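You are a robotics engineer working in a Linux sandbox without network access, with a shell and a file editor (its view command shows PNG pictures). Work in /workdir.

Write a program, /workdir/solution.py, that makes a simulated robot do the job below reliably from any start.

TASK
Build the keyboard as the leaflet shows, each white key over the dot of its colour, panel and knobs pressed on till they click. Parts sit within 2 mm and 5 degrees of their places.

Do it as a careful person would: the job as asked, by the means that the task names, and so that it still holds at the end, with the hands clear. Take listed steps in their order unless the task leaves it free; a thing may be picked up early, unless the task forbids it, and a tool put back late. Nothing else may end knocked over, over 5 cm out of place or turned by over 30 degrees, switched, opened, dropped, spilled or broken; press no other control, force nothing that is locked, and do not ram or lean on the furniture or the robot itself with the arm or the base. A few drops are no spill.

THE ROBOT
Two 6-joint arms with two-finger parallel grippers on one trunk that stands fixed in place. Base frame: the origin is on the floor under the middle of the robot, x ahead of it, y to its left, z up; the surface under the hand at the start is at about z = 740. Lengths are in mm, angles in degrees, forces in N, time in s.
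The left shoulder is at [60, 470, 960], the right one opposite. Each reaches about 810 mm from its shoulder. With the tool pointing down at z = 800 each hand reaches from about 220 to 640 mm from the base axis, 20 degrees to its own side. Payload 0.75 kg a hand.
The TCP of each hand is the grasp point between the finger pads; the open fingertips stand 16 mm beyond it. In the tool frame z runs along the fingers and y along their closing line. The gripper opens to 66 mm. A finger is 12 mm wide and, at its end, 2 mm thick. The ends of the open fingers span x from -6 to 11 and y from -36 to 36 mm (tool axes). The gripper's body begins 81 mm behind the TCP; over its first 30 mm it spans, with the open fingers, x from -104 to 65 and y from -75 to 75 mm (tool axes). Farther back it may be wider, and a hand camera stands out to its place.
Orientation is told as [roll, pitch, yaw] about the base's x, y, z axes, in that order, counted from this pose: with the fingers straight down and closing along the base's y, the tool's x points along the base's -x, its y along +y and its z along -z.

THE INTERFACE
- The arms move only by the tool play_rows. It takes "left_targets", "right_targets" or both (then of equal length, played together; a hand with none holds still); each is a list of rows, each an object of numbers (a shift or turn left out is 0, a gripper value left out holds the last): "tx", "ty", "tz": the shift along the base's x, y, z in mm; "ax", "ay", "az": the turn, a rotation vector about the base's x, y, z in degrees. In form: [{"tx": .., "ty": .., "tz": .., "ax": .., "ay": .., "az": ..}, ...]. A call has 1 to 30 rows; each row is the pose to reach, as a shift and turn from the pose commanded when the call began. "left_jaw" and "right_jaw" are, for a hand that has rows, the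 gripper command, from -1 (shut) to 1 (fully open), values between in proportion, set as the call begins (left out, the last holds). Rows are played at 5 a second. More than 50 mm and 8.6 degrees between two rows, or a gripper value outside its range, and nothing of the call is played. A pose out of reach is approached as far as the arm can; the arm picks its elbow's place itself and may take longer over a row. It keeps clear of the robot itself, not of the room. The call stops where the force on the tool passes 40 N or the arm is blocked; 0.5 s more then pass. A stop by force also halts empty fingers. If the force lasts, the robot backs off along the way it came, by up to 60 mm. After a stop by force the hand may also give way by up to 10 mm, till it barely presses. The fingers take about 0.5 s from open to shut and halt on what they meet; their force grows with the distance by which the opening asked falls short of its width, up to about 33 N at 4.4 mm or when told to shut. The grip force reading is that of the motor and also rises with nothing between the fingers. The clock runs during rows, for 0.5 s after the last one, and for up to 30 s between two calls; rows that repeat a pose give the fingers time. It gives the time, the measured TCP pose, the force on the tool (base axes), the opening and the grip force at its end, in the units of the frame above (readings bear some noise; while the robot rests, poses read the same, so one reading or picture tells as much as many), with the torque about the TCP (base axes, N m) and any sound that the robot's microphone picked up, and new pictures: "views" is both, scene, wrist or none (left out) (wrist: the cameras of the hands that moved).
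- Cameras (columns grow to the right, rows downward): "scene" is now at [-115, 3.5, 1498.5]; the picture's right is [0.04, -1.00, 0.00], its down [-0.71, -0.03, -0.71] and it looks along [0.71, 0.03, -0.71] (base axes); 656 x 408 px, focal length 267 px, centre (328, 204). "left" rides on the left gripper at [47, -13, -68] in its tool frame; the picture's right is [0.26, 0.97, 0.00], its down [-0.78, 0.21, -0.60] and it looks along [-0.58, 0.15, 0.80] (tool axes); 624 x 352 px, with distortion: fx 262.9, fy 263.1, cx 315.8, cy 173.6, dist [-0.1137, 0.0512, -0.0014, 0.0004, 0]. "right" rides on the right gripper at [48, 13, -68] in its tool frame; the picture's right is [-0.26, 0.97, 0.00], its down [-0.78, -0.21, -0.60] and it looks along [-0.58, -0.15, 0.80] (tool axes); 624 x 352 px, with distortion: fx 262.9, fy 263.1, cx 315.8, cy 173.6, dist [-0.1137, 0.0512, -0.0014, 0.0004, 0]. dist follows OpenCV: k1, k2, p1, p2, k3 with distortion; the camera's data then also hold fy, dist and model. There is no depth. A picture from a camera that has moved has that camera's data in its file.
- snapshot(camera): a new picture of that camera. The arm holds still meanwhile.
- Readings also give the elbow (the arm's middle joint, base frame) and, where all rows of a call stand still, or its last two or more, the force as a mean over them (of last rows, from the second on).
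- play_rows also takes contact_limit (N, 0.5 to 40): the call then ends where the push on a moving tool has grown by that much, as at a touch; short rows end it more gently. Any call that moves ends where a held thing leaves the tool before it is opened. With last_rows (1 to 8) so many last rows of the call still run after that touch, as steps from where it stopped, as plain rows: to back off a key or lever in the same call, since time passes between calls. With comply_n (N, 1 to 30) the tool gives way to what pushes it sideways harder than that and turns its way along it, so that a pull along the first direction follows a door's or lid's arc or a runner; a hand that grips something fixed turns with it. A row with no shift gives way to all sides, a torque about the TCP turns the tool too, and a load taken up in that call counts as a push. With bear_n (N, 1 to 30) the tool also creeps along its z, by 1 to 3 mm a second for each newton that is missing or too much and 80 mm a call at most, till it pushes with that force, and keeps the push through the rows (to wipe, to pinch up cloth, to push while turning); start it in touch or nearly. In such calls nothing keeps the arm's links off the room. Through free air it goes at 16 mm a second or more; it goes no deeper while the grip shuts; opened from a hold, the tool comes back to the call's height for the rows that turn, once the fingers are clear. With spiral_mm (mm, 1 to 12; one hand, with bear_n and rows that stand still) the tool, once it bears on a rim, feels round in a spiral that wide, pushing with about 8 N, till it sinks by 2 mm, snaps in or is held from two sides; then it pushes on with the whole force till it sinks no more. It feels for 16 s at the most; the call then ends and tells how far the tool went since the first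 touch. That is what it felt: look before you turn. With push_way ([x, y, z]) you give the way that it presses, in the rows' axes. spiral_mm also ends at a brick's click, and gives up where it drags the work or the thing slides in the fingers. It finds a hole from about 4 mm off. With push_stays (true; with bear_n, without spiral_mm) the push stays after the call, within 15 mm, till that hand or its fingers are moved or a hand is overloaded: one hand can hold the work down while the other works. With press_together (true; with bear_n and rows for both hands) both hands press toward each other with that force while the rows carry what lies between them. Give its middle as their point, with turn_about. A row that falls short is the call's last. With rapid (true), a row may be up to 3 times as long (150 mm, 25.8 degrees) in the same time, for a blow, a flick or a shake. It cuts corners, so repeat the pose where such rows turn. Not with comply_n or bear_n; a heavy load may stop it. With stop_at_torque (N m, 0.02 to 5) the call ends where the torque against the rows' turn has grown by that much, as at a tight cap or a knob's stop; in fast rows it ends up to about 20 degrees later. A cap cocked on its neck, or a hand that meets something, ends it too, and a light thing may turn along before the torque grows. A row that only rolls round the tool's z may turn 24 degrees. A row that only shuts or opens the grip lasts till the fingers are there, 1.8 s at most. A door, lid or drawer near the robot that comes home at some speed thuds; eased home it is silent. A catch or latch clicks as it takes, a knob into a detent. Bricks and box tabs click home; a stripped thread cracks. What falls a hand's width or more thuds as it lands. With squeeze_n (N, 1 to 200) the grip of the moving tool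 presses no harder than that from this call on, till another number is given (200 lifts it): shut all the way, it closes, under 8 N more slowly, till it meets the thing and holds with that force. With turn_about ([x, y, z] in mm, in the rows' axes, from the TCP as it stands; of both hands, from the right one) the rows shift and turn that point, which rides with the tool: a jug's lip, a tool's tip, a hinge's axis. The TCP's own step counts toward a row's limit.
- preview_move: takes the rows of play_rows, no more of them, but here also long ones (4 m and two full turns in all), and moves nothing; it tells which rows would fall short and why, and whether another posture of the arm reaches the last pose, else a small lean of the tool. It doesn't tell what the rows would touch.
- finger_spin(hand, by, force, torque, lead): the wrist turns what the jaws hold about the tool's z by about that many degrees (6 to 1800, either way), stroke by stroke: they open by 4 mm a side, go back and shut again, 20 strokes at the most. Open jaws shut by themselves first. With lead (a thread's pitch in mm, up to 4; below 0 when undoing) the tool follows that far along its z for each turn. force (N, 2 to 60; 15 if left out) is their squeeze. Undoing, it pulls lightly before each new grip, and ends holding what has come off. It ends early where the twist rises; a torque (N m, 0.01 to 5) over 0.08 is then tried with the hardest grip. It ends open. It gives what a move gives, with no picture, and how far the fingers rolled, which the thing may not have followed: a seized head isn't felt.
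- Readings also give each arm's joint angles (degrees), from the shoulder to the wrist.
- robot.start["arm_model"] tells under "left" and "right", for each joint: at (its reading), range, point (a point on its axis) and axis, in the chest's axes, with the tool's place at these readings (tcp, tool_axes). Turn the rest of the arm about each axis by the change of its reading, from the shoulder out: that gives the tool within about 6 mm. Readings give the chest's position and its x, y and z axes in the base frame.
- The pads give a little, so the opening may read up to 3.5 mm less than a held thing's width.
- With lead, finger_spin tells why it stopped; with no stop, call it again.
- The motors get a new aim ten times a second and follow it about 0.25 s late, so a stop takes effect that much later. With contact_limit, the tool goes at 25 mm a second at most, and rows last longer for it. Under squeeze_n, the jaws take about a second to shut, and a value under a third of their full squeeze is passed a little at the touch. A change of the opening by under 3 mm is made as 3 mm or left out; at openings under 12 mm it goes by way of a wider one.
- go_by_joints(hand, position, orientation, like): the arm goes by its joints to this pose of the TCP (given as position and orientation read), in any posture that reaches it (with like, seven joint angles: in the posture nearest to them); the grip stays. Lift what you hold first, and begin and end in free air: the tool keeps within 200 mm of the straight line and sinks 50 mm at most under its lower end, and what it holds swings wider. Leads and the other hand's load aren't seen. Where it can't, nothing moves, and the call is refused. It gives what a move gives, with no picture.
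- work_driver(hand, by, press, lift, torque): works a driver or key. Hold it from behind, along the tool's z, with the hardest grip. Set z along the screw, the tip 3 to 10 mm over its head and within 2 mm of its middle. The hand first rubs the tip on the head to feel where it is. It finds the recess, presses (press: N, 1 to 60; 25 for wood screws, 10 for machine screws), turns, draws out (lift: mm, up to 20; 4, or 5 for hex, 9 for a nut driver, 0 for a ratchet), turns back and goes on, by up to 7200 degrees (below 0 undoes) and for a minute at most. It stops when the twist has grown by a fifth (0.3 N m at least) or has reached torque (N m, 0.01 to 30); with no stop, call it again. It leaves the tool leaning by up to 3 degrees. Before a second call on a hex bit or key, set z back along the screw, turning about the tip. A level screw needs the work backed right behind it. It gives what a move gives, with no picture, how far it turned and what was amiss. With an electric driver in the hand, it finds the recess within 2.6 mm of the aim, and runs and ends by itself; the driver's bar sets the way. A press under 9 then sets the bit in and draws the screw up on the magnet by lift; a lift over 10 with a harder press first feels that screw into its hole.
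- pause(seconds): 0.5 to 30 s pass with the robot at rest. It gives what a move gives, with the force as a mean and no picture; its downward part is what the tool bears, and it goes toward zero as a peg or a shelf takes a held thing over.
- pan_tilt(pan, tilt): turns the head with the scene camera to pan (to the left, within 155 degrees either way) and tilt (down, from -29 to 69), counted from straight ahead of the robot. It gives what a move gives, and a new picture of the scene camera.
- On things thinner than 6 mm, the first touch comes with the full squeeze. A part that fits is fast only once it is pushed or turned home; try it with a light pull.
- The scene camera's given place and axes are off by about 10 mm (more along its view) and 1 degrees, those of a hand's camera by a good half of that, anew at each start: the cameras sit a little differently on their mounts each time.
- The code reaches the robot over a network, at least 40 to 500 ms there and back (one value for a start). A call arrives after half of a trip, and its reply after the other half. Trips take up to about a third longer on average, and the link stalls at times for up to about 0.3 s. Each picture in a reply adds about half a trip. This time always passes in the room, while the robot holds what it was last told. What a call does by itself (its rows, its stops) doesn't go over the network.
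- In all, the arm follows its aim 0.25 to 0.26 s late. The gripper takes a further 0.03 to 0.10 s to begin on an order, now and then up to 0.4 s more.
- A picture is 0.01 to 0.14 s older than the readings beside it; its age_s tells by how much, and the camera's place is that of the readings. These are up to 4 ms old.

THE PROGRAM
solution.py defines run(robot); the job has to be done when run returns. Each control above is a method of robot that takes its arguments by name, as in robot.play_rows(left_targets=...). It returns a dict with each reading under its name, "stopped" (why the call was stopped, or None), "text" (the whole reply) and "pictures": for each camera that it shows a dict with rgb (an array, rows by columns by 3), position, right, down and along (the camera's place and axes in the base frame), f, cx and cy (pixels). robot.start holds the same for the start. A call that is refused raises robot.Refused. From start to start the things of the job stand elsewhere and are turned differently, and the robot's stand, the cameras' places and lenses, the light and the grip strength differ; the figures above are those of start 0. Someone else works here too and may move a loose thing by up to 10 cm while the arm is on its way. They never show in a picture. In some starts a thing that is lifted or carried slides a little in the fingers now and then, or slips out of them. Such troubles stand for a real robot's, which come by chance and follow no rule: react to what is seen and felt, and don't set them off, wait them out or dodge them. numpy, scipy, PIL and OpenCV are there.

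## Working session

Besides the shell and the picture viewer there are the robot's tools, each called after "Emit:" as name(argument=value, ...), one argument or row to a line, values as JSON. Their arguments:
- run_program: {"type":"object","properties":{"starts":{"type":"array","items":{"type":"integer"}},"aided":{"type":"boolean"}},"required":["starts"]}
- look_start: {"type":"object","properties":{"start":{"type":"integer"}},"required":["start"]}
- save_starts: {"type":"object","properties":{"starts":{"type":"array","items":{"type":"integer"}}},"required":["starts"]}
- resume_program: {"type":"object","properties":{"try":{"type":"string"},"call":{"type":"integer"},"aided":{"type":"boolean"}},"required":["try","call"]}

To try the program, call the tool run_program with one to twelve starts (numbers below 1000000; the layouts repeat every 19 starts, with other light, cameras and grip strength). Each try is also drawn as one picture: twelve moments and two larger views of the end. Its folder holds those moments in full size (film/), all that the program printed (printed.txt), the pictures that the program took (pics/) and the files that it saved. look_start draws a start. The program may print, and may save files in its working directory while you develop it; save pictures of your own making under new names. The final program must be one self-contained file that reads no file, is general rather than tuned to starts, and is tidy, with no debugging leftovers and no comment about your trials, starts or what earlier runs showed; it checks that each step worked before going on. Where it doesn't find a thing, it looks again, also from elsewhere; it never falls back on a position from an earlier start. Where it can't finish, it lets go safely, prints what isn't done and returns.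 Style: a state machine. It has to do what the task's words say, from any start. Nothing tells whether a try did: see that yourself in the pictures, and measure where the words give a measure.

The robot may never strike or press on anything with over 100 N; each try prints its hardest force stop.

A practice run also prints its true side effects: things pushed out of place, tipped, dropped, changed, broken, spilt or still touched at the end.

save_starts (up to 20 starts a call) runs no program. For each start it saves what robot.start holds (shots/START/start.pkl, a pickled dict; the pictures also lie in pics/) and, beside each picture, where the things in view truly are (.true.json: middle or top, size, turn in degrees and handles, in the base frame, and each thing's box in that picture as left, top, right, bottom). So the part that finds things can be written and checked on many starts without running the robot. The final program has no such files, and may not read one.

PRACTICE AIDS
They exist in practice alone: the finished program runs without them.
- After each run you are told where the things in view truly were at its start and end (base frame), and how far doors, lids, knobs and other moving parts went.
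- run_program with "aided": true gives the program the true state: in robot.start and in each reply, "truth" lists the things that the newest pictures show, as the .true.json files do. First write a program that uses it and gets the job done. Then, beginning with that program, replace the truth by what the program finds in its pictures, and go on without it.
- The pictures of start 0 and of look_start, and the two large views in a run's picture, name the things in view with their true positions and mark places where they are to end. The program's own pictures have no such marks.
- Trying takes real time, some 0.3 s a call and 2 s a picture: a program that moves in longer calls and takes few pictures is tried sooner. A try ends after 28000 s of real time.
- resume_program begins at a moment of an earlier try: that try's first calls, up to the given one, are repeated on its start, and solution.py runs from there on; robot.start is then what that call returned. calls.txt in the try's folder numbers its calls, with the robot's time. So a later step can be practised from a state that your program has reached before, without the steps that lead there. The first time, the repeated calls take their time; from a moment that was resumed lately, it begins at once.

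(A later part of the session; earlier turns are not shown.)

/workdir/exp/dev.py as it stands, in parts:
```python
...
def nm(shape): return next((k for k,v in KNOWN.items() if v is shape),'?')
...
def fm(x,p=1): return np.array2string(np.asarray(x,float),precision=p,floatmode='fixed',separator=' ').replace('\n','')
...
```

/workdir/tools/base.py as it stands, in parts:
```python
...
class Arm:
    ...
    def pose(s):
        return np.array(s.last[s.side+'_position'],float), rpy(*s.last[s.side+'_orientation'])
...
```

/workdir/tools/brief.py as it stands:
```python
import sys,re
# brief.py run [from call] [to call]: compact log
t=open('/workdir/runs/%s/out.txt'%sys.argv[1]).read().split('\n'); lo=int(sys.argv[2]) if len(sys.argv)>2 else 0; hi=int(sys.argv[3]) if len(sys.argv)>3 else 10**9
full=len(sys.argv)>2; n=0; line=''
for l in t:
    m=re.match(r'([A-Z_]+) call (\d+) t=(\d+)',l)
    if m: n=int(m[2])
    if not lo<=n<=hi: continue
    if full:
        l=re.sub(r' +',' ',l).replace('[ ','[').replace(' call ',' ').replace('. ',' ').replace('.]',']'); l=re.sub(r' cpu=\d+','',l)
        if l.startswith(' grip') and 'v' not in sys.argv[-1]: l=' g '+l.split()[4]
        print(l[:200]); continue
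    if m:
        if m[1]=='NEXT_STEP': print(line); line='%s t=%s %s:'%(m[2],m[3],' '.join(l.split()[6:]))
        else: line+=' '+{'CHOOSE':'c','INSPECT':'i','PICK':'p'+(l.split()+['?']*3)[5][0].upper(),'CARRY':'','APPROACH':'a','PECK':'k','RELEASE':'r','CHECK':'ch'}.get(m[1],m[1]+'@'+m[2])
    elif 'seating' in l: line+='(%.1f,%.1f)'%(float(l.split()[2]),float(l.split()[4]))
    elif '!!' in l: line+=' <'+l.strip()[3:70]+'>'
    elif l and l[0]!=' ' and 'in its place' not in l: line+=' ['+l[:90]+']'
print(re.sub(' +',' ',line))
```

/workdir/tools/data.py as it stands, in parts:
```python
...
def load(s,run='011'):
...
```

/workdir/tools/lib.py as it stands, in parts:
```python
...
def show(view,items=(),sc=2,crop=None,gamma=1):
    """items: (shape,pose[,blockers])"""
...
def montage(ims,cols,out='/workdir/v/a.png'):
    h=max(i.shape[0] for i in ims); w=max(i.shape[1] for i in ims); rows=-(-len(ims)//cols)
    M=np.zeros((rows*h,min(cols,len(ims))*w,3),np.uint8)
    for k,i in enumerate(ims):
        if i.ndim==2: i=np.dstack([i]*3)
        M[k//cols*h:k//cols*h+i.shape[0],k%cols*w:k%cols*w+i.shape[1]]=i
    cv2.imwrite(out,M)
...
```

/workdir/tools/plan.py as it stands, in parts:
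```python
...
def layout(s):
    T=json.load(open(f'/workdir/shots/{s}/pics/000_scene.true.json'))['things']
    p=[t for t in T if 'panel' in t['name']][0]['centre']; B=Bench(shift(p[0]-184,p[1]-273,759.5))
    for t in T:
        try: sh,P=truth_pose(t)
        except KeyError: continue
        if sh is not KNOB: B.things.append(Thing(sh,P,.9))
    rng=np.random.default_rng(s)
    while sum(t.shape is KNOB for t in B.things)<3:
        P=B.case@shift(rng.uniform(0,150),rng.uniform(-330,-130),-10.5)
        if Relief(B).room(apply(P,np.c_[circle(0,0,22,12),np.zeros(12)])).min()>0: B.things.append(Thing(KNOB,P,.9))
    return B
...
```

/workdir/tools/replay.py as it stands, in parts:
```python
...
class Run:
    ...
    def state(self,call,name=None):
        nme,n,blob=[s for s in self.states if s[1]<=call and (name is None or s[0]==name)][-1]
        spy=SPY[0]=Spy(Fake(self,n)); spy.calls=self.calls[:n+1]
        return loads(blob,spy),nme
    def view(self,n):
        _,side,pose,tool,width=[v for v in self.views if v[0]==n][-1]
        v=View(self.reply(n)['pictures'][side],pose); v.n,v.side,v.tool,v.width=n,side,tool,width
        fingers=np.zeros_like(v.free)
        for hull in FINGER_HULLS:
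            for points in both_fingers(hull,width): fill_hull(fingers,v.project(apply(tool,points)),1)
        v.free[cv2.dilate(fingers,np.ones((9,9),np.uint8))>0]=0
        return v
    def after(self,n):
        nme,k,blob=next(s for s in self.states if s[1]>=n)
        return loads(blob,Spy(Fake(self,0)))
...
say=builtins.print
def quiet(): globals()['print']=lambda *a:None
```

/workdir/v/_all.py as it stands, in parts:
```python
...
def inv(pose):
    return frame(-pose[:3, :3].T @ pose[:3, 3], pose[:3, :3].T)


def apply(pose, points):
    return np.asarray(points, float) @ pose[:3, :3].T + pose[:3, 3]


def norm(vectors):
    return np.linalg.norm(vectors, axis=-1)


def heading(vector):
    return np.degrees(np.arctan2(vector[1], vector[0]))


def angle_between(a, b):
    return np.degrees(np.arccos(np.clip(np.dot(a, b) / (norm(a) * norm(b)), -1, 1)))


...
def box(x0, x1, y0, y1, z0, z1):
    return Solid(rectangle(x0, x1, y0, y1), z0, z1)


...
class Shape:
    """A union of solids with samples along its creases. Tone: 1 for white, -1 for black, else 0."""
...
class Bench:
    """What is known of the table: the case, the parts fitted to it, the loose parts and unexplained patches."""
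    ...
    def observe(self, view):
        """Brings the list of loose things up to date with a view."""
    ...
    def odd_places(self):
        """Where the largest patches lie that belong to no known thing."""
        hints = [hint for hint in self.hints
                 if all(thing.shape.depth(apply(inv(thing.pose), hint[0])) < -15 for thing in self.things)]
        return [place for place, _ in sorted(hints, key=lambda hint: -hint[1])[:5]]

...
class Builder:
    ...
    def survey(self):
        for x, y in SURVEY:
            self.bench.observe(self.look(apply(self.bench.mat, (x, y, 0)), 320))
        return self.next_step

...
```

View /workdir/runs/019_start96/film.png

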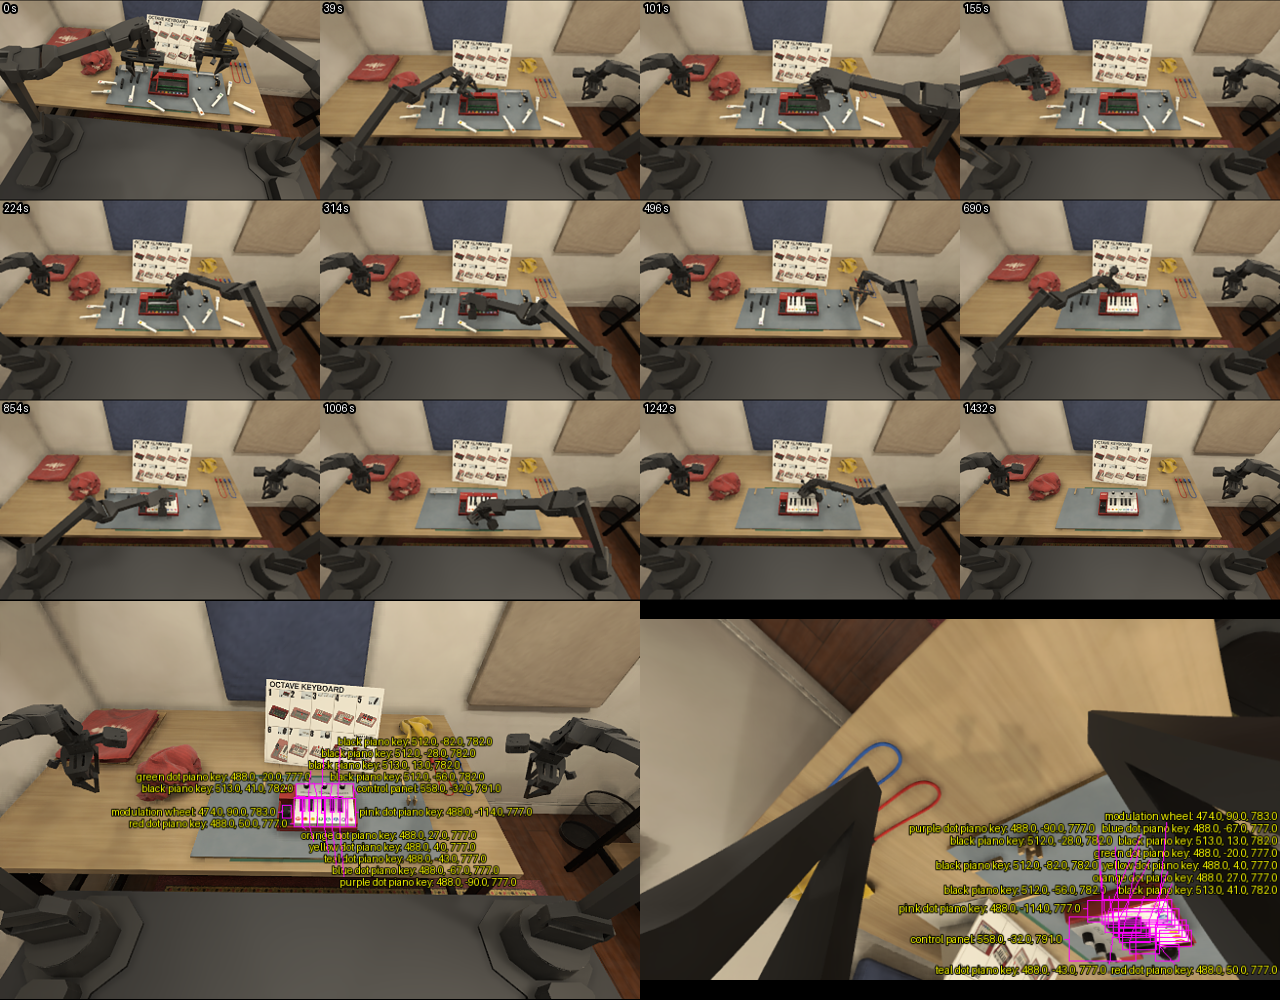

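```bash
cd /workdir; python3 tools/brief.py 019_start97 525 574 | cut -c1-170; cat tools/pics.py
```

```text
DONE 525 t=1474 right knob 2
knob 2 is in its place
NEXT_STEP 525 t=1474 right knob 3
CHOOSE 525 t=1474 right knob 3
 -> right knob [54 -132 -12 -0 -0 1] cost 0.2 fit 0.1 site [0.0 0.0 10.8] lean 28 open 32
INSPECT 525 t=1474 right knob 3
 observe 526 right gone: [] new: []
 measure 526 527 True knob [0.2 -0.7 1.3 0.1 0.4 0.0] at [54.5 -133.0 -10.6 -0.0 -0.0 0.7]
 -> right knob [54 -133 -11 -0 -0 1] cost 0.2 fit 0.1 site [0.0 0.0 10.8] lean 28 open 32
PICK 527 t=1482 right knob 3
 sink 530 drop 11.0 lag 1.1 miss [1.51 1.72 1.12] [-0.2 0.5 -0.2] q [26 39 95 41 32 98] F [-0.7, -0.7, 1.7]
 g 17.5
 held 532 share 0.88 change [-0.2 0.3 -0.3 -0.1 0.0 -0.0]
CARRY 532 t=1492 right knob 3
APPROACH 532 t=1492 right knob 3
 held 533 share 0.89 change [0.0 0.0 -0.1 -0.0 0.0 0.0]
 case 533 0.75 [-0.07 -1.14 0.59 -0.34 -0.05 0.05]
PECK 533 t=1495 right knob 3
 sink 537 drop 6.2 lag 2.1 miss [0.97 1.80 2.09] [-0.2 0.3 0.1] q [29 51 59 27 51 122] F [0.1, 0.1, 4.8]
 held 537 share 0.89 change [0.0 -0.0 0.0 0.0 0.0 -0.0]
 case 537 0.74 [0.20 -0.15 -0.30 0.09 -0.09 -0.04]
 seating aside 2.36 rise 9.61 [0.90 2.21 9.61 0.18 -0.08 -0.15]
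RELEASE 538 t=1505 right knob 3
 g 26.5
PRESS 540 t=1509 right knob 3
 sink 545 drop 11.8 lag 0.8 miss [3.16 0.45 0.80] [-0.3 0.3 -0.0] q [33 52 54 13 54 146] F [0.6, 0.1, 3.7]
 press 546 6 F [-8.2, -5.2, 2.1] moved [-1.09 -1.19 -0.62] dq [0.01 0.15 -0.33 -0.26 0.77 0.01] cmd [0.12 1.11 1.21 -0.05 -0.55 -0.18]
 press 547 11 F [-9.7, -7.7, 9.1] moved [-1.08 -2.12 -0.85] dq [-0.04 0.28 -0.62 -0.42 1.22 0.19] cmd [0.17 1.71 1.95 -0.06 -0.95 -0.36]
 press 548 16 F [5.2, 2.6, 17.0] moved [0.47 -1.77 -1.23] dq [-0.08 0.39 -0.69 -0.39 0.82 0.12] cmd [0.21 2.32 2.47 -0.25 -0.52 -0.29]
 press 549 22 F [7.3, 3.5, 22.2] moved [0.23 -2.11 -1.72] dq [-0.10 0.22 -0.23 -0.33 0.43 -0.08] cmd [0.23 3.36 2.55 -0.50 -0.08 -0.09]
 press 550 28 F [5.2, 1.2, 28.0] moved [-0.35 -2.65 -2.01] dq [-0.08 -0.01 0.28 -0.40 0.09 -0.07] cmd [0.21 4.47 2.57 -0.63 0.30 -0.10]
 press 551 0 F [-5.7, -3.8, -0.4] moved [2.07 2.93 7.62] dq [0.19 -0.22 -0.94 -0.29 0.48 0.45] cmd [-0.06 0.22 0.94 0.29 -0.48 -0.62]
PRESS 552 t=1531 right knob 3
 sink 555 drop 11.8 lag -0.1 miss [-0.18 0.95 -0.11] [0.1 -0.2 -0.3] q [33 52 54 13 55 146] F [-1.4, -0.6, 2.8]
 press 556 6 F [-7.1, -6.5, 4.6] moved [-0.92 -1.87 -0.62] dq [-0.07 0.10 -0.23 -0.21 0.75 -0.37] cmd [0.20 1.16 1.11 -0.10 -0.53 0.20]
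 press 557 11 F [2.6, 0.6, 10.0] moved [-0.16 -3.44 -0.83] dq [-0.16 0.04 -0.10 -0.43 0.68 -0.16] cmd [0.29 1.95 1.42 -0.05 -0.41 -0.01]
 press 558 16 F [-1.2, -2.4, 16.0] moved [0.71 -4.36 -1.12] dq [-0.27 0.20 -0.38 -0.45 0.91 0.22] cmd [0.40 2.51 2.15 -0.19 -0.61 -0.39]
 press 559 22 F [6.9, 0.8, 24.7] moved [0.17 -5.50 -1.52] dq [-0.27 -0.16 0.40 -0.60 0.38 0.24] cmd [0.40 3.74 1.90 -0.24 -0.04 -0.41]
 press 560 28 F [-5.0, -6.2, 25.9] moved [0.11 -5.61 -1.61] dq [-0.29 -0.17 0.44 -0.57 0.36 -0.07] cmd [0.42 4.62 2.39 -0.46 0.03 -0.10]
 press 561 0 F [1.0, -0.2, 0.8] moved [2.28 1.75 6.49] dq [0.08 0.02 -1.28 -0.31 0.92 0.28] cmd [0.05 -0.02 1.29 0.31 -0.92 -0.45]
PRESS 562 t=1548 right knob 3
 sink 565 drop 11.8 lag -0.4 miss [2.22 0.60 -0.40] [-0.2 0.1 0.2] q [33 52 54 13 54 147] F [3.3, 1.7, 2.7]
 press 566 6 F [0.3, -1.0, 3.9] moved [0.97 -1.37 -0.49] dq [-0.05 -0.01 0.09 -0.34 -0.15 0.14] cmd [0.18 1.27 0.79 0.03 0.38 -0.31]
 press 567 11 F [7.9, 2.9, 12.3] moved [2.32 -3.32 -0.89] dq [-0.29 0.03 0.09 -0.27 -0.16 -0.31] cmd [0.42 1.95 1.24 -0.20 0.42 0.14]
 press 568 16 F [5.5, 0.3, 16.8] moved [2.63 -4.31 -1.19] dq [-0.33 0.09 -0.01 -0.48 0.02 -0.03] cmd [0.46 2.62 1.78 -0.15 0.28 -0.14]
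 press 569 22 F [-0.6, -4.8, 23.0] moved [1.03 -7.39 -2.28] dq [-0.42 -0.36 0.97 -0.67 -0.17 -0.01] cmd [0.55 3.94 1.34 -0.16 0.52 -0.16]
 press 570 0 F [-2.7, -0.7, -1.4] moved [0.12 0.56 1.31] dq [0.01 -0.14 0.06 0.12 -0.09 -0.05] cmd [0.12 0.13 -0.06 -0.12 0.09 -0.12]
CHECK 571 t=1564 right knob 3
 g 65.5
 case 572 0.72 [0.04 0.16 0.61 -0.09 0.05 0.09]
 seating aside 0.92 rise 8.68 [-0.42 0.38 8.69 -1.70 -1.97 -0.00]
 seating aside 0.92 rise 8.68 [-0.42 0.38 8.69 -1.70 -1.97 -0.00]
 seated 572 False 0.08 n3 x1.41
 case 573 0.71 [0.43 -0.02 0.08 0.26 -0.20 -0.13]
 seating aside 0.18 rise 7.11 [-0.04 0.09 7.11 1.85 0.91 0.00]
 seating aside 0.18 rise 7.11 [-0.04 0.09 7.11 1.85 0.91 0.00]
 seated 573 False 0.08 n5 x1.04
 case 574 0.70 [-0.42 -0.01 -0.10 0.06 0.07 0.01]
 seating aside 0.37 rise 7.00 [-0.28 0.04 7.00 0.80 -0.64 -0.00]
 seating aside 0.37 rise 7.00 [-0.28 0.04 7.00 0.80 -0.64 -0.00]
 seated 574 False 0.08 n5 x1.17
MEND 574 t=1572 right knob 3
 seating aside 11.52 rise 7.17 [7.30 10.57 7.76 20.73 8.78 -0.00]
CHOOSE 574 t=1572 right knob 3
FIND 574 t=1572 right knob 3
 observe 575 right gone: [] new: []
 observe 576 right gone: [] new: []
 observe 577 right gone: [] new: []
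 observe 578 right gone: [] new: []
 observe 579 right gone: [] new: []
 observe 581 left gone: [] new: []
 observe 582 left gone: [] new: []
 observe 583 left gone: [] new: []
 observe 585 right gone: [] new: [('knob', 0.86)]

from replay import *
# pics.py run n1,n2 [scale] [cols] [flags t=things f=fingers n=no case] [crop l,t,r,b]
a=sys.argv; R=Run(a[1]); fl=a[5] if len(a)>5 else ''
montage([R.pic(int(n),float(a[3]) if len(a)>3 else 1.0,'n' not in fl,'t' in fl,.55 if 'g' in fl else .8,eval(a[6]) if len(a)>6 else None,'f' in fl) for n in a[2].split(',')],int(a[4]) if len(a)>4 else 3)
```

```bash
cd /workdir/tools; python3 pics.py 019_start97 533,537,572,573,574,585 0.9 2 n
```

```text
(no output)
```

View /workdir/v/a.png

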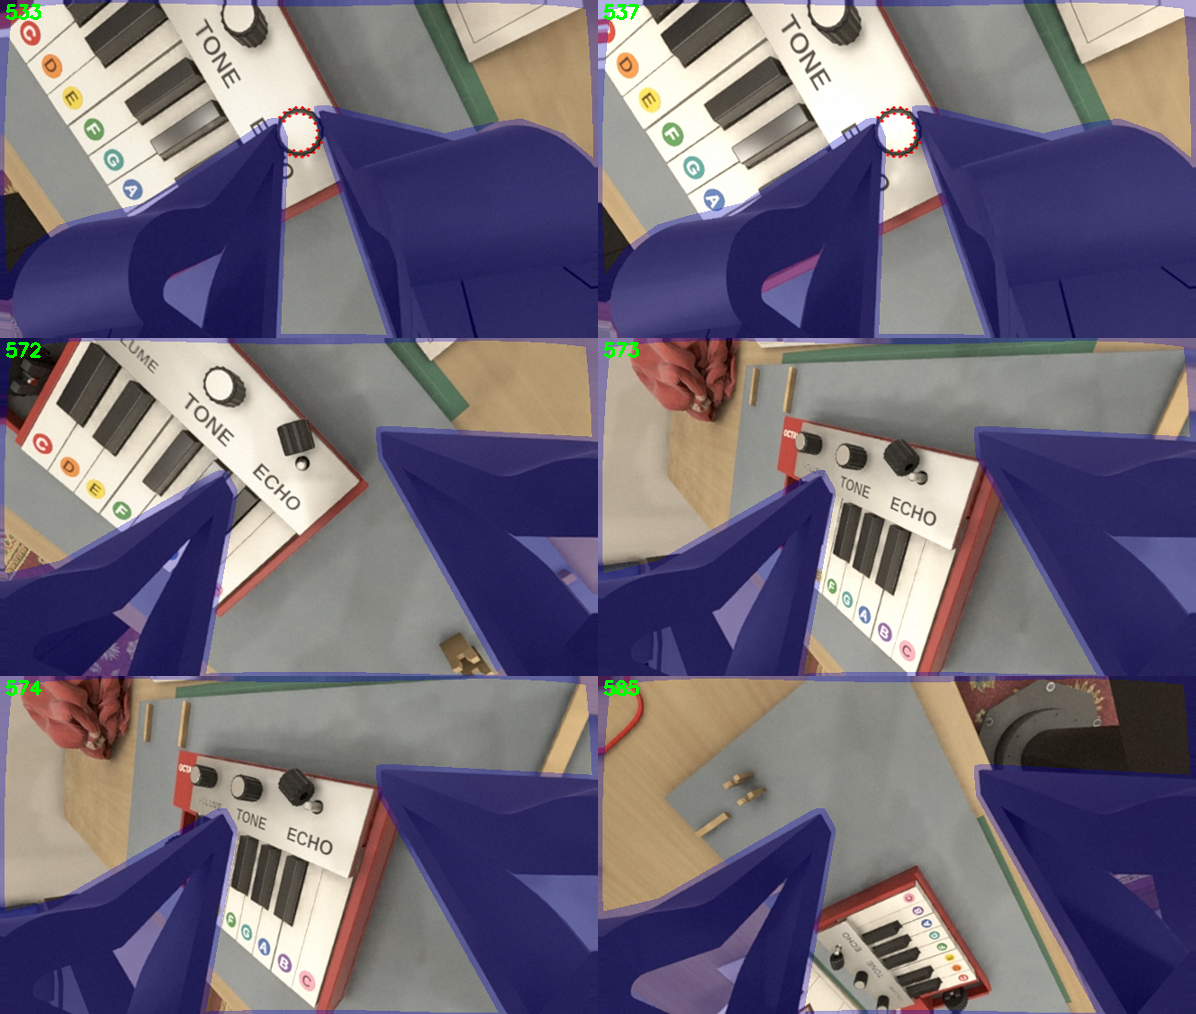

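```bash
cd /workdir; for s in 96 97 100 101 103 104 107 108; do echo $s $(grep -A0 -B1 -m1 "NEXT_STEP" runs/019_start$s/out.txt | head -1 | grep -o "\(knob\|black\)([^)]*)"); done; python3 tools/brief.py 019_start101 501 512 | cut -c1-220;  python3 tools/brief.py 019_start101 534 565 | cut -c1-200
```

```text
96 knob(59,-174 q0.91) knob(69,-251 q0.89) knob(156,-301 q0.86) black(198,13 q0.71) black(97,274 q0.60) black(39,328 q0.57) black(97,230 q0.59) black(154,394 q0.55)
97 knob(158,-193 q0.97) knob(18,-297 q0.92) knob(56,-133 q0.92) black(128,329 q0.81) black(62,236 q0.77) black(101,468 q0.66) black(-91,101 q0.70) black(-6,427 q0.61)
100 knob(-46,-395 q0.84) knob(52,-210 q0.84) knob(63,233 q0.81) black(108,328 q0.79) black(101,441 q0.75) black(-52,463 q0.74) black(-91,50 q0.61)
101 black(96,232 q0.90) black(97,273 q0.83) knob(-121,-244 q0.81) knob(238,-315 q0.77) black(67,375 q0.69) black(-86,114 q0.71) black(111,469 q0.54)
103 knob(112,-176 q0.90) knob(77,-142 q0.85) black(94,298 q0.77) black(-54,342 q0.75) black(95,230 q0.74) black(95,187 q0.72) black(77,475 q0.61)
104 knob(41,-131 q0.91) black(106,185 q0.83) black(98,274 q0.80) knob(-122,-171 q0.81) black(99,317 q0.76) black(87,242 q0.74) black(71,412 q0.56)
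107 knob(114,-164 q0.89) black(96,229 q0.75) black(96,273 q0.69) black(81,377 q0.65) black(24,483 q0.60)
108 knob(-8,-146 q0.93) knob(146,-336 q0.89) knob(-18,-387 q0.88) black(98,275 q0.87) black(96,232 q0.84) black(-102,165 q0.75) black(-12,484 q0.71) black(68,410 q0.64)
DONE 501 t=1321 right knob 1
knob 1 is in its place
NEXT_STEP 501 t=1321 right knob 2
CHOOSE 501 t=1321 right knob 2
 -> right knob [-121 -244 -12 -0 -0 -0] cost 0.3 fit 0.1 site [0.0 0.0 10.8] lean 28 open 32
INSPECT 501 t=1321 right knob 2
 observe 502 right gone: [] new: []
 measure 502 503 True knob [-2.7 1.9 -7.5 0.0 0.4 0.0] at [-123.2 -242.1 -19.5 -0.0 -0.0 -0.5]
 -> right knob [-123 -242 -20 -0 -0 -0] cost 0.3 fit 0.1 site [0.0 0.0 10.8] lean 28 open 32
PICK 503 t=1331 right knob 2
 sink 507 drop 11.0 lag 2.6 miss [1.31 -0.77 2.57] [-0.3 0.4 -0.6] q [-3 18 145 52 37 30] F [-10.1, -6.9, 25.2]
 !! 508 stopped in row 1 (right hand): the force on the tool passed its limit at 40 N (the readings are from after the stop); the commanded pose is now the measured one
stopped: stopped in row 1 (right hand): the force on the tool passed its limit at 40 N (the readings are from after the stop); the commanded pose is now the measured one
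BACK_OFF 508 t=1340 right knob 2
CHOOSE 509 t=1342 right knob 2
 -> right knob [-123 -242 -20 -0 -0 -0] cost 0.6 fit 0.1 site [0.0 0.0 10.8] lean 28 open 32
INSPECT 509 t=1342 right knob 2
 observe 510 right gone: [] new: []
 measure 510 511 True knob [-0.8 0.0 0.0 0.0 0.0 0.0] at [-127.5 -243.2 -19.6 0.0 0.0 -0.5]
 -> right knob [-127 -243 -20 0 0 -0] cost 0.6 fit 0.1 site [0.0 0.0 10.8] lean 28 open 32
PICK 511 t=1352 right knob 2
 sink 514 drop 11.0 lag 2.7 miss [1.28 0.93 2.68] [0.4 -0.0 0.6] q [42 21 135 -24 47 -21] F [-8.4, -3.4, 23.1]
 g 17.6
 held 516 share 0.85 change [-0.5 -0.4 -0.8 0.1 -0.1 0.0]

DONE 534 t=1399 right knob 2
knob 2 is in its place
NEXT_STEP 534 t=1399 right knob 3
CHOOSE 534 t=1399 right knob 3
 -> right knob [237 -323 1 5 124 125] cost 0.2 fit inf site [1.3 4.7 7.8] lean 15 open 29
INSPECT 534 t=1399 right knob 3
 observe 536 right gone: [] new: []
 measure 536 537 True knob [1.5 -4.8 4.5 0.8 2.5 -0.0] at [236.3 -318.4 -4.1 2.1 126.6 125.1]
 -> right knob [236 -318 -4 2 127 125] cost 0.2 fit inf site [1.3 4.7 7.8] lean 15 open 29
PICK 537 t=1413 right knob 3
 sink 540 drop 11.0 lag -0.2 miss [0.34 0.14 -0.12] [0.0 -0.2 0.2] q [2 47 75 -1 43 10] F [-7.8, 0.1, 3.1]
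 g 0.0
 g 29.0
CHOOSE 543 t=1424 right knob 3
 -> right knob [236 -318 -4 2 127 125] cost 1.2 fit inf site [1.3 4.7 7.8] lean 30 open 29
INSPECT 543 t=1424 right knob 3
 observe 544 right gone: [] new: []
 measure 544 545 True knob [-5.1 -5.7 2.7 -0.7 3.7 -0.0] at [241.5 -315.9 -9.8 2.0 -126.8 -126.9]
 -> right knob [242 -316 -10 2 -127 -127] cost 1.2 fit inf site [1.3 4.7 7.8] lean 30 open 29
PICK 545 t=1435 right knob 3
 sink 548 drop 11.0 lag -0.4 miss [-1.02 -0.62 -0.69] [0.1 0.0 0.2] q [2 42 91 -2 17 8] F [-7.0, -0.6, 3.1]
 g 16.5
 held 550 share 0.29 change [0.0 0.0 -0.0 0.0 0.0 -0.0]
CARRY 550 t=1445 right knob 3
STAGE 550 t=1445 right knob 3
 sink 555 drop 4.0 lag 2.4 miss [-0.43 1.21 2.39] [-0.0 -0.5 0.1] q [58 43 81 4 41 -0] F [0.2, 0.2, 8.5]
 g 27.5
CHOOSE 557 t=1461 right knob 3
 -> left knob [-39 134 -1 53 -91 -91] cost 0.0 fit inf site [1.3 4.7 7.8] lean 3 open 29
INSPECT 558 t=1468 left knob 3
 observe 559 left gone: [] new: []
 measure 559 560 True knob [0.2 1.2 -1.3 0.1 -0.3 0.0] at [-48.6 131.6 -0.8 29.3 110.2 110.0]
 -> left knob [-49 132 -1 29 110 110] cost 0.0 fit inf site [1.3 4.7 7.8] lean 3 open 29
PICK 560 t=1480 left knob 3
 sink 563 drop 11.0 lag -0.3 miss [-0.38 0.31 -0.42] [-0.0 0.1 -0.1] q [58 49 68 0 59 30] F [-3.8, 6.0, 2.3]
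 g 16.1
 held 565 share 0.79 change [0.3 -0.1 -6.2 0.0 0.9 -0.1]
CARRY 565 t=1490 left knob 3
STAGE 565 t=1490 left knob 3
 sink 568 drop 4.0 lag -0.1 miss [-1.23 -0.39 -0.11] [-0.1 -0.0 0.1] q [59 53 60 10 75 42] F [-0.7, 0.8, 1.7]
 g 27.1
```

```bash
cd /workdir/tools; python3 pics.py 019_start101 502,503,510,511,536,537,544,545,550 0.64 3 nt
```

```text
(no output)
```

View /workdir/v/a.png

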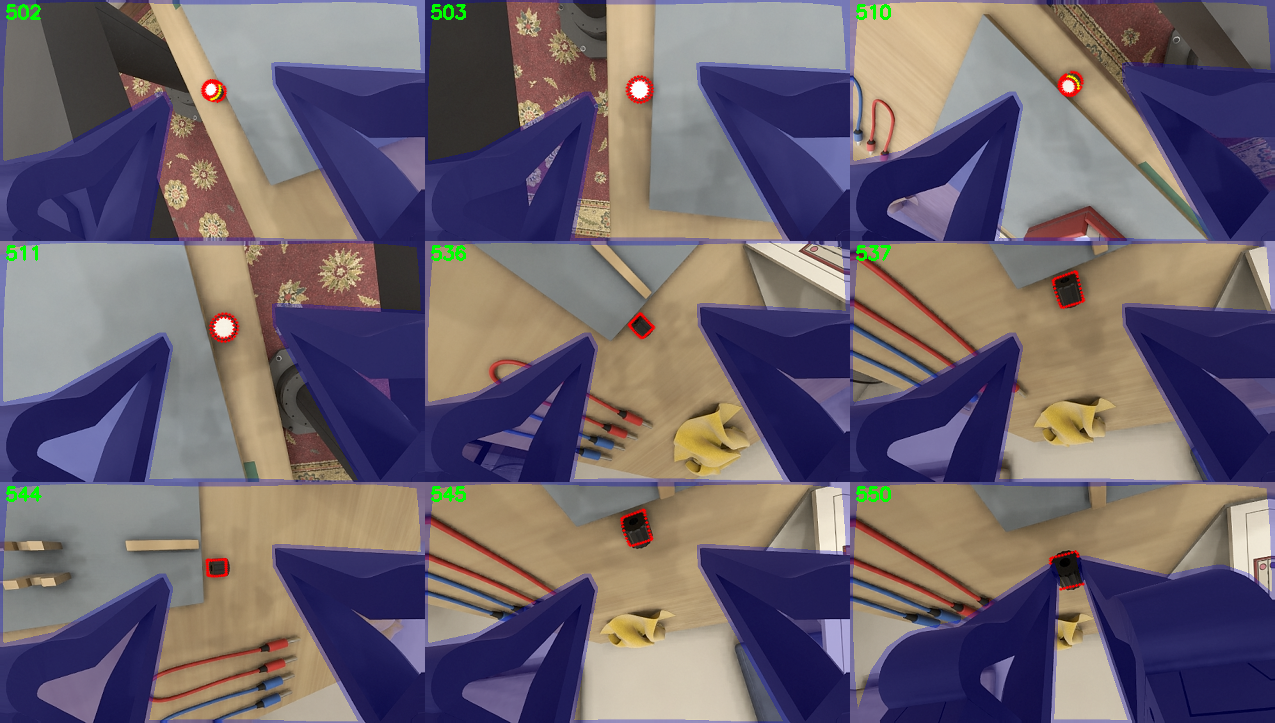

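```bash
cd /workdir; grep -n "observe" runs/019_start107/out.txt | grep -v "gone: \[\] new: \[\]" | cut -c1-200 | sed -n 1,60p; grep -n "observe" runs/019_start103/out.txt | grep "knob\|black" | cut -c1-200
```

```text
19:    observe 25 right gone: [] new: [('pink', 0.65), ('knob', 0.53), ('green?', 0.6), ('blue?', 0.62)]
20:    observe 26 right gone: ['pink'] new: [('orange', 0.92), ('blue', 0.88), ('green', 0.91), ('pink', 0.84), ('knob', 0.81)]
21:    observe 27 right gone: ['knob'] new: [('knob', 0.89), ('knob', 0.54)]
22:    observe 28 right gone: ['knob'] new: [('strip', 0.86), ('wheel', 0.55)]
25:    observe 31 right gone: [] new: [('panel', 0.78)]
27:    observe 34 left gone: ['green'] new: [('purple', 0.89), ('red', 0.88)]
28:    observe 35 left gone: [] new: [('black', 0.75), ('black', 0.69), ('red?', 0.73)]
29:    observe 36 left gone: [] new: [('black', 0.54)]
30:    observe 37 left gone: [] new: [('black', 0.65)]
31:    observe 38 left gone: ['blue'] new: [('teal', 0.93)]
32:    observe 39 left gone: ['blue', 'knob'] new: []
38:    observe 41 right gone: [] new: [('knob', 0.77)]
83:    observe 69 left gone: ['black'] new: []
113:    observe 87 right gone: [] new: [('blue', 0.83)]
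115:    observe 88 right gone: ['orange'] new: [('orange', 0.78)]
119:    observe 89 right gone: ['orange'] new: [('orange', 0.91)]
153:    observe 107 left gone: ['red'] new: [('green?', 0.61)]
175:    observe 132 right gone: ['green'] new: [('yellow?', 0.8)]
555:    observe 381 right gone: [] new: [('black', 0.52)]
644:    observe 461 right gone: ['knob'] new: []
19:    observe 25 right gone: [] new: [('purple', 0.83), ('yellow', 0.72), ('black', 0.69)]
20:    observe 26 right gone: [] new: [('orange', 0.95), ('green', 0.89), ('knob', 0.85), ('pink', 0.79)]
21:    observe 27 right gone: [] new: [('knob', 0.9), ('wheel', 0.57), ('yellow?', 0.5)]
25:    observe 31 right gone: [] new: [('panel', 0.76), ('black', 0.6), ('black', 0.61)]
27:    observe 34 left gone: [] new: [('black', 0.59)]
31:    observe 38 left gone: [] new: [('black', 0.72)]
83:    observe 70 left gone: ['black'] new: []
203:    observe 139 left gone: [] new: [('black', 0.57)]
400:    observe 265 left gone: ['black'] new: []
526:    observe 349 left gone: [] new: [('black', 0.79)]
802:    observe 556 right gone: [] new: [('knob', 0.5)]
```

```bash
cd /workdir/tools; python3 pics.py 019_start107 27,28,29,30,36,37,38,69,380 0.64 3 nt
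```

```text
Traceback (most recent call last):
  File "/workdir/tools/pics.py", line 4, in <module>
    montage([R.pic(int(n),float(a[3]) if len(a)>3 else 1.0,'n' not in fl,'t' in fl,.55 if 'g' in fl else .8,eval(a[6]) if len(a)>6 else None,'f' in fl) for n in a[2].split(',')],int(a[4]) if len(a)>4 else 3)
             ~~~~~^^^^^^^^^^^^^^^^^^^^^^^^^^^^^^^^^^^^^^^^^^^^^^^^^^^^^^^^^^^^^^^^^^^^^^^^^^^^^^^^^^^^^^^^^^^^^^^^^^^^^^^^^^^^^^^^^^^^^^^^^^^^^^^^^^^^^
  File "/workdir/tools/replay.py", line 45, in pic
    v=self.view(n); b=self.after(n); a=b.arms[v.side=='right']; items=[]
  File "/workdir/tools/replay.py", line 34, in view
    _,side,pose,tool,width=[v for v in self.views if v[0]==n][-1]
                           ~~~~~~~~~~~~~~~~~~~~~~~~~~~~~~~~~~^^^^
IndexError: list index out of range
```

```bash
cd /workdir/tools; sed -i 's/if v\[0\]==n\]\[-1\]/if v[0]<=n][-1]; n=_/' replay.py; grep -n "v\[0\]<=n" replay.py; python3 pics.py 019_start107 27,28,29,30,36,37,38,69,380 0.64 3 nt
```

```text
34:        _,side,pose,tool,width=[v for v in self.views if v[0]<=n][-1]; n=_
```

View /workdir/v/a.png

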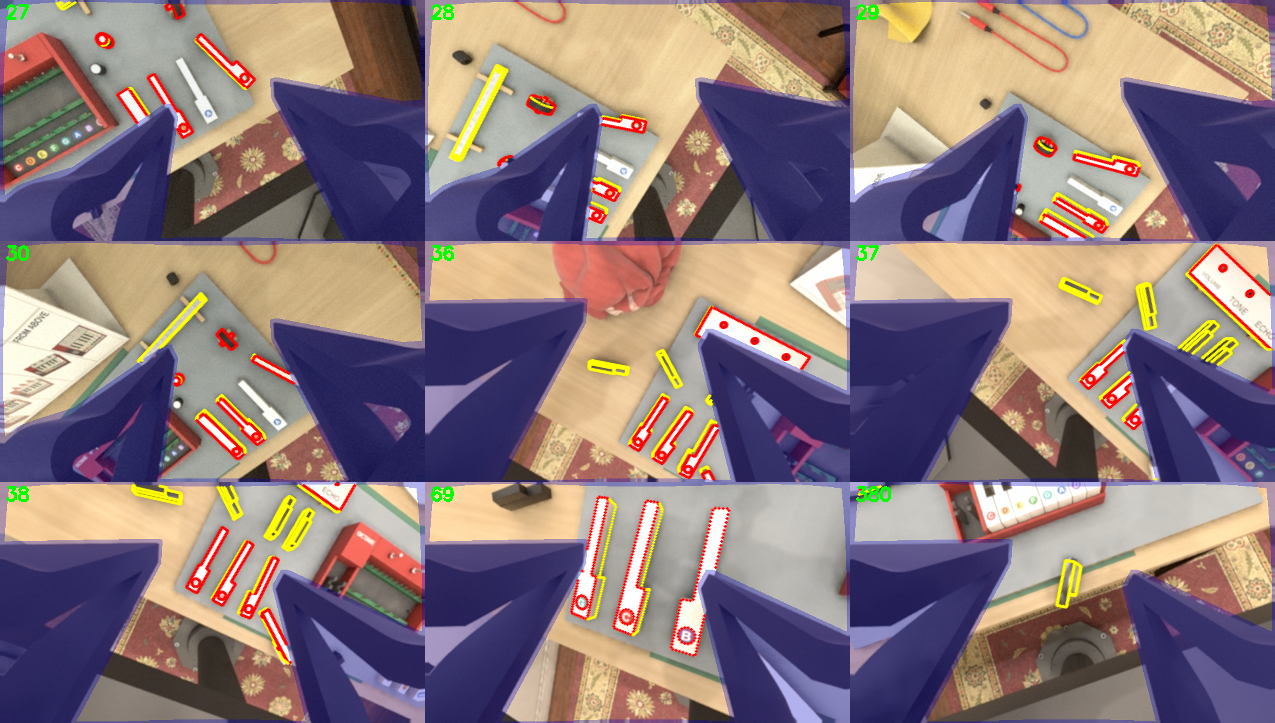

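```bash
cd /workdir/tools; cat det.py | head -50; cat det2.py; cat lib.py; ls ../shots
```

```text
from data import *
GAUGE={0:(2,-2),13:(9.6,3.7),14:(6,.7),17:(-2.4,1.3),18:(1.7,-.2)}
ALL=WHITE_KEYS+[BLACK_KEY,STRIP,PANEL,WHEEL,KNOB]; NM=NAMES+['black','contact','control','modul','knob']
def name(sh): return NM[ALL.index(sh)]
if __name__=='__main__':
  for s in map(int,sys.argv[1].split(',')):
    L,arms,views,things=load(s); case=L['cal']['case']; ims=[]
    def wanted(p):
        p=apply(inv(case),p); return (p[...,0]>-165)&(p[...,0]<255)&(abs(p[...,1])<600)
    for k,v in enumerate(views):
        if v.tag in ('cal','finger') or (v.tag=='survey')!=(os.environ.get('C') is None): continue
        t0=time.time(); S=Search(v,[(CASE_HULL,case)],wanted); F=S.find(ALL); out=[]
        for f in F:
            c=[t for t in things if name(f.shape) in t['name']]
            e=min([f.middle-np.array(t['centre'])-(*GAUGE[s],0) for t in c],key=norm,default=f.middle*0)
            out.append(f"{name(f.shape)}{'' if f.sure else '?'} {f.quality:.2f}"+(f" !{np.round(e)}" if norm(e)>5 else '')+(f" T{angle_between(f.pose[:3,2],(0,0,1)):.0f}" if f.pose[2,2]<.99 else ''))
        print(s,k,v.tag[:4],round(time.time()-t0,1),'; '.join(out),'| hints',len(S.hints))
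        ims.append(show(v,[(f.shape,f.pose) for f in F],sc=.9))
        if len(sys.argv)>2: ims[-1]=np.uint8(np.dstack([S.dark*S.open,S.light*S.open,S.light*S.open])*127+128)
    montage(ims,3)
from det import *
def report(B,things,s):
    out=[]; used=set()
    for f in B.things:
        c=[t for t in things if name(f.shape) in t['name']]
        t=min(c,key=lambda t:norm(f.middle-np.array(t['centre'])-(*GAUGE[s],0)),default=None)
        e=f.middle-np.array(t['centre'])-(*GAUGE[s],0) if t else f.middle*0
        dy=(heading(f.pose[:3,0])-t['yaw']-90+180)%360-180 if t and f.shape not in(KNOB,) else 0
        out.append(f"{name(f.shape)}{'' if f.sure else '?'} {f.quality:.2f}"+(f" !{np.round(e)}" if norm(e)>6 else '')+(f" T{angle_between(f.pose[:3,2],(0,0,1)):.0f}" if f.pose[2,2]<.99 else '')+(f' Y{dy:.0f}' if abs(dy)>5 else ''))
    print(s,len(B.things),'; '.join(out),'| hints',len(B.hints))
for s in map(int,sys.argv[1].split(',')):
    L,arms,views,things=load(s); B=Bench(L['cal']['case'])
    for tags in (('survey',),('cal',),None):
        t0=time.time(); n=0
        for v in views:
            if (v.tag in tags if tags else v.tag not in('survey','cal','finger')): B.observe(v); n+=1
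        print(tags,n,round(time.time()-t0,1),end=' '); report(B,things,s)
import glob,pickle,sys,os,time,json
_src=''.join(open(f).read() for f in sorted(glob.glob('/workdir/src/*.py')) if os.path.basename(f)<os.environ.get('UPTO','99'))
open('/workdir/v/_all.py','w').write(_src)
exec(compile(_src,'/workdir/v/_all.py','exec'))
np.set_printoptions(linewidth=200,suppress=True,precision=2)
def show(view,items=(),sc=2,crop=None,gamma=1):
    """items: (shape,pose[,blockers])"""
    im=np.clip(view.rgb,0,255); im=(255*(im/255)**gamma).astype(np.uint8)
    im=np.ascontiguousarray(im[...,::-1]); im[view.free==0]=im[view.free==0]*.7+[60,0,0]
    im=cv2.resize(im,None,fx=sc,fy=sc,interpolation=cv2.INTER_CUBIC)
    for it in items:
        p,_,b=view.visible(*it)
        for q,bb in zip(view.project(apply(it[1],p)),b):
            cv2.circle(im,tuple(np.round(((q+.5)*sc-.5)*16).astype(int)),14,(0,0,255) if bb.any() else (0,255,255),-1,cv2.LINE_AA,4)
    if crop is not None:
        l,t,r,b=[int(max(0,c*sc)) for c in crop]; im=im[t:b,l:r]
    return im
def montage(ims,cols,out='/workdir/v/a.png'):
    h=max(i.shape[0] for i in ims); w=max(i.shape[1] for i in ims); rows=-(-len(ims)//cols)
    M=np.zeros((rows*h,min(cols,len(ims))*w,3),np.uint8)
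    for k,i in enumerate(ims):
        if i.ndim==2: i=np.dstack([i]*3)
        M[k//cols*h:k//cols*h+i.shape[0],k%cols*w:k%cols*w+i.shape[1]]=i
    cv2.imwrite(out,M)
def plot(t,y,title='',size=(560,250)):
    w,h=size; im=np.full((h,w,3),255,np.uint8); y=np.asarray(y,float).reshape(len(t),-1); t=np.asarray(t,float)
    lo,hi=y.min(),y.max(); X=lambda v:(40+(v-t.min())/(np.ptp(t)+1e-9)*(w-50)); Y=lambda v:(h-15-(v-lo)/(hi-lo+1e-9)*(h-35))
    st=10**np.floor(np.log10((hi-lo)/2+1e-9)); st*= 5 if (hi-lo)/st>15 else 2 if (hi-lo)/st>8 else 1
    for g in np.arange(np.ceil(lo/st),hi/st+.01)*st:
        cv2.line(im,(40,int(Y(g))),(w,int(Y(g))),(200,200,200)); cv2.putText(im,'%g'%round(g,4),(2,int(Y(g))+4),0,.35,(0,0,0))
    for k,c in zip(range(y.shape[1]),[(0,0,220),(0,160,0),(220,0,0),(0,160,220),(200,0,200),(90,90,90)]*3):
        p=np.c_[X(t),Y(y[:,k])].astype(np.int32); cv2.polylines(im,[p],False,c,1,cv2.LINE_AA)
        for q in p: cv2.circle(im,tuple(q),2,c,-1)
    cv2.putText(im,title,(50,12),0,.45,(0,0,0)); return im
0
1
10
11
12
13
14
15
16
17
18
2
3
4
5
6
7
8
9
```

```bash
cd /workdir/tools; cat > sv.py <<'E'
"""sv.py RUNS [v]: replays the survey views and compares with the truth"""
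from replay import *
quiet()
KEY={'strip':'contact','wheel':'modul','panel':'control'}
def truth(d):
    s=int(d.split('start')[1])%19; T=json.load(open(f'/workdir/shots/{s}/pics/000_scene.true.json'))['things']
    p=[t for t in T if 'panel' in t['name']][0]['centre']; o=np.array([p[0]-184,p[1]-273,759.5])
    return [(t['name'],np.array(t['centre'])-o,t['yaw']) for t in T]
def report(B,T):
    out=[]; left=[t for t in T if 'knob' not in t[0] and 'case' not in t[0]]
    for f in B.things:
        n=nm(f.shape); m=apply(inv(B.case),f.middle); tag=n+'?'*(not f.sure)
        tilt=' T%.0f'%angle_between(f.pose[:3,2],(0,0,1)) if f.pose[2,2]<.95 else ''
        if n=='knob': out.append('%s(%.0f,%.0f,%.0f)%.2f%s'%(tag,*m,f.quality,tilt)); continue
        t=min([t for t in T if KEY.get(n,n) in t[0]],key=lambda t:norm(m-t[1]),default=None); e=m-t[1] if t else m
        if norm(e)<15: left=[x for x in left if x is not t]
        dy=(heading(f.pose[:3,0])-t[2]-90+180)%360-180 if t else 0
        if n in('strip','wheel'): dy=(dy+90)%180-90
        if norm(e)>6 or tilt or abs(dy)>6 or not f.sure or f.quality<.75: out.append('%s %.2f'%(tag,f.quality)+(' !'+fm(e,0) if norm(e)>6 else '')+tilt+(' Y%.0f'%dy if abs(dy)>6 else ''))
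    return '; '.join(sorted(out))+' | MISSING '+' '.join('%s%s'%(t[0].split()[0],fm(t[1],0)) for t in left)+' | odd '+' '.join(fm(apply(inv(B.case),p)[:2],0) for p in B.odd_places())
if __name__=='__main__':
  for d in sys.argv[1].split(','):
    d=glob.glob('/workdir/runs/'+(d if '_' in d else '*_start'+d))[-1]
    R=Run(d); n0=[s[1] for s in R.states if s[0]=='survey'][0]; n1=[s[1] for s in R.states if s[0]=='next_step'][0]
    B=Bench(R.state(n0,'survey')[0].bench.case); T=truth(d); t0=time.time()
    for n in [v[0] for v in R.views if n0<v[0]<=n1]:
        old=list(B.things); B.observe(R.view(n))
        if len(sys.argv)>2: say('  ',n,'gone',[nm(t.shape)+'?'*(not t.sure) for t in old if not any(o.shape is t.shape and norm(o.middle-t.middle)<8 for o in B.things)],'new',[nm(t.shape)+'?'*(not t.sure)+fm(apply(inv(B.case),t.middle)[:2],0)+'%.2f'%t.quality for t in B.things if not any(o.shape is t.shape and norm(o.middle-t.middle)<8 for o in old)])
    say(d[14:],len(B.things),'%.0fs'%(time.time()-t0),' '.join(report(B,T).split()),flush=True)
E
(python3 sv.py 96,97,100,101,018_start0,018_start13 > /tmp/a.txt 2>&1 &); python3 sv.py 103,104,107,108,018_start14,018_start17,018_start18; sleep 3; cat /tmp/a.txt
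cat > t.py <<'E'
from replay import *
quiet()
ims=[]
for d,ns in (('019_start101',(503,544,537)),('019_start107',(27,37,380)),('019_start108',(27,33,37))):
    R=Run(d)
    for n in ns:
        v=R.view(n); b=R.after(n); M=Shape([box(-113,220,-348,393,-19.5,-10.5)],step=8)
        ims.append(show(v,[(M,b.bench.mat)],sc=.64))
montage(ims,3)
E
python3 t.py
```

```text
019_start103 18 28s black 0.61 ![-4. -1. 6.]; black 0.72; black 0.74; black 0.75; knob(112,-176,-5)0.90; knob(77,-142,-6)0.85; wheel 0.57 | MISSING | odd [-155. -244.] [-150. -71.] [-157. -19.] [157. 4.] [-157. 125.]
019_start104 18 25s black 0.56; black 0.74; knob(-122,-171,-3)0.81 T90; knob(41,-131,-4)0.91; pink 0.96 ![ 5. -0. -3.]; wheel 0.59 | MISSING | odd [-77. 58.] [-155. 328.] [-155. 238.] [-148. -69.] [-157. 144.]
019_start107 15 38s black 0.60 ![ 1. -3. 5.]; black 0.65; black 0.69; black 0.75; knob(114,-164,-7)0.89; red? 0.70 ![ -70. -145. -2.] T95 Y59; wheel 0.59 | MISSING black[-118. 16. 2.] yellow[-113. 161. -2.] blue[ -38. -257. -2.] | odd [200. 44.] [-157. 193.] [-157. 1.] [-157. 285.] [-156. 321.]
019_start108 19 26s black 0.64; black 0.71 ![ 2. -3. 7.]; black 0.75; knob(-18,-387,-5)0.88; knob(-8,-146,-5)0.93; knob(146,-336,-5)0.89; purple? 0.87 ![ -7. -618. -5.] T90 Y178; teal? 0.88 T178 Y-180; wheel 0.61 | MISSING pink[ -49. -369. -8.] | odd [-153. -218.] [-155. -127.] [-155. -36.] [-155. 352.] [-156. 319.]
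018_start14 19 29s black 0.56 ![ 6. -0. -1.]; black 0.63; black 0.65; black 0.67; black 0.70; knob(-1,-266,-5)0.68; knob(-123,-198,-4)0.88 T90; knob(59,-151,-5)0.82; teal? 0.53 T165; wheel 0.55; yellow 0.80 ![-1. -2. -6.] | MISSING | odd [-154. 313.] [-155. 222.] [-156. -14.] [-150. -82.] [-157. 136.]
018_start17 18 27s black 0.65; black 0.68; black 0.75 T90 Y162; knob(141,-255,-6)0.92; knob(147,-344,-6)0.96; knob(53,-294,-6)0.91; wheel 0.59 | MISSING pink[ 235. -265. -8.] | odd [ 236. -264.] [-155. -239.] [-157. 2.] [-149. -57.] [ 236. -291.]
018_start18 18 28s black 0.63 ![ 4. -3. 7.]; black 0.65; black 0.69 ![ 3. -0. 7.]; black 0.74; green? 0.74 ![-101. 465. -4.] T91 Y-93; knob(127,-169,-4)0.92; knob(245,-249,-1)0.72 T90; knob(66,233,-3)0.81 T90; strip 0.89 ![ 4. -0. -6.]; wheel 0.57 | MISSING black[ 94. 231. 2.] yellow[-143. 151. -8.] | odd [-68. -16.] [-67. 108.] [-154. -246.] [-154. 313.] [215. 89.]
019_start96 19 28s black 0.55; black 0.57; black 0.59; black 0.60; black 0.71 ![ 6. 2. -1.]; blue 0.97 ![ 6. -0. 1.]; blue? 0.65 ![-122. 817. 4.] T175 Y-70; knob(156,-301,-5)0.86; knob(59,-174,-5)0.91; knob(69,-251,-5)0.89; pink 0.95 ![ 7. -0. 4.]; wheel 0.53 ![7. 0. 1.] | MISSING teal[-41. 442. -6.] | odd [-72. 17.] [-148. -82.] [-156. -16.] [-157. 124.] [-156. 222.]
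019_start97 19 34s black 0.61; black 0.66 ![1. 1. 8.]; black 0.70; knob(158,-193,-3)0.97; knob(18,-297,-4)0.92; knob(56,-133,-4)0.92; strip 0.89 ![ 5. 4. -8.]; wheel 0.57 | MISSING | odd [200. 77.] [-73. 30.] [242. 46.] [243. 92.] [243. 127.]
019_start100 18 27s black 0.61; black 0.74; black 0.75; knob(-46,-395,-6)0.84; knob(52,-210,-6)0.84; knob(63,233,-5)0.81 T90; wheel 0.53 | MISSING black[ 94. 231. 2.] | odd [-157. 338.] [-158. 13.] [-157. -229.] [-158. 297.] [-151. 258.]
019_start101 18 25s black 0.54 ![ 3. -2. 9.]; black 0.69; black 0.71; knob(-121,-244,-4)0.81; knob(238,-315,1)0.77 T90; strip 0.90 ![ 5. 0. -7.]; wheel 0.58 ![ 6. -0. 3.] | MISSING | odd [-153. -218.] [-154. 342.] [-155. -143.] [-155. 250.] [-155. -54.]
018_start0 19 24s black 0.73 ![ 4. 3. -4.]; black 0.74; black 0.74; black 0.77 ![ 6. -4. -3.]; knob(-8,-319,-6)0.93; knob(0,-253,-6)0.94; knob(140,-171,-7)0.98; wheel 0.70 | MISSING | odd [-154. -215.] [-155. 339.] [-149. 244.] [-156. 301.] [-156. -101.]
018_start13 17 34s black 0.63; black 0.72; knob(-9,-148,-5)0.81; knob(103,-300,-3)0.71 T90; knob(144,-339,-5)0.86; teal? 0.88 T180 Y-180; yellow? 0.87 ![ 36. -390. -5.] T90 Y113 | MISSING black[-14. 487. -6.] pink[ -49. -369. -8.] modulation[ 101. -297. 12.] | odd [-47. 122.] [202. 99.] [-153. -212.] [-67. -71.] [-156. 353.]
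```

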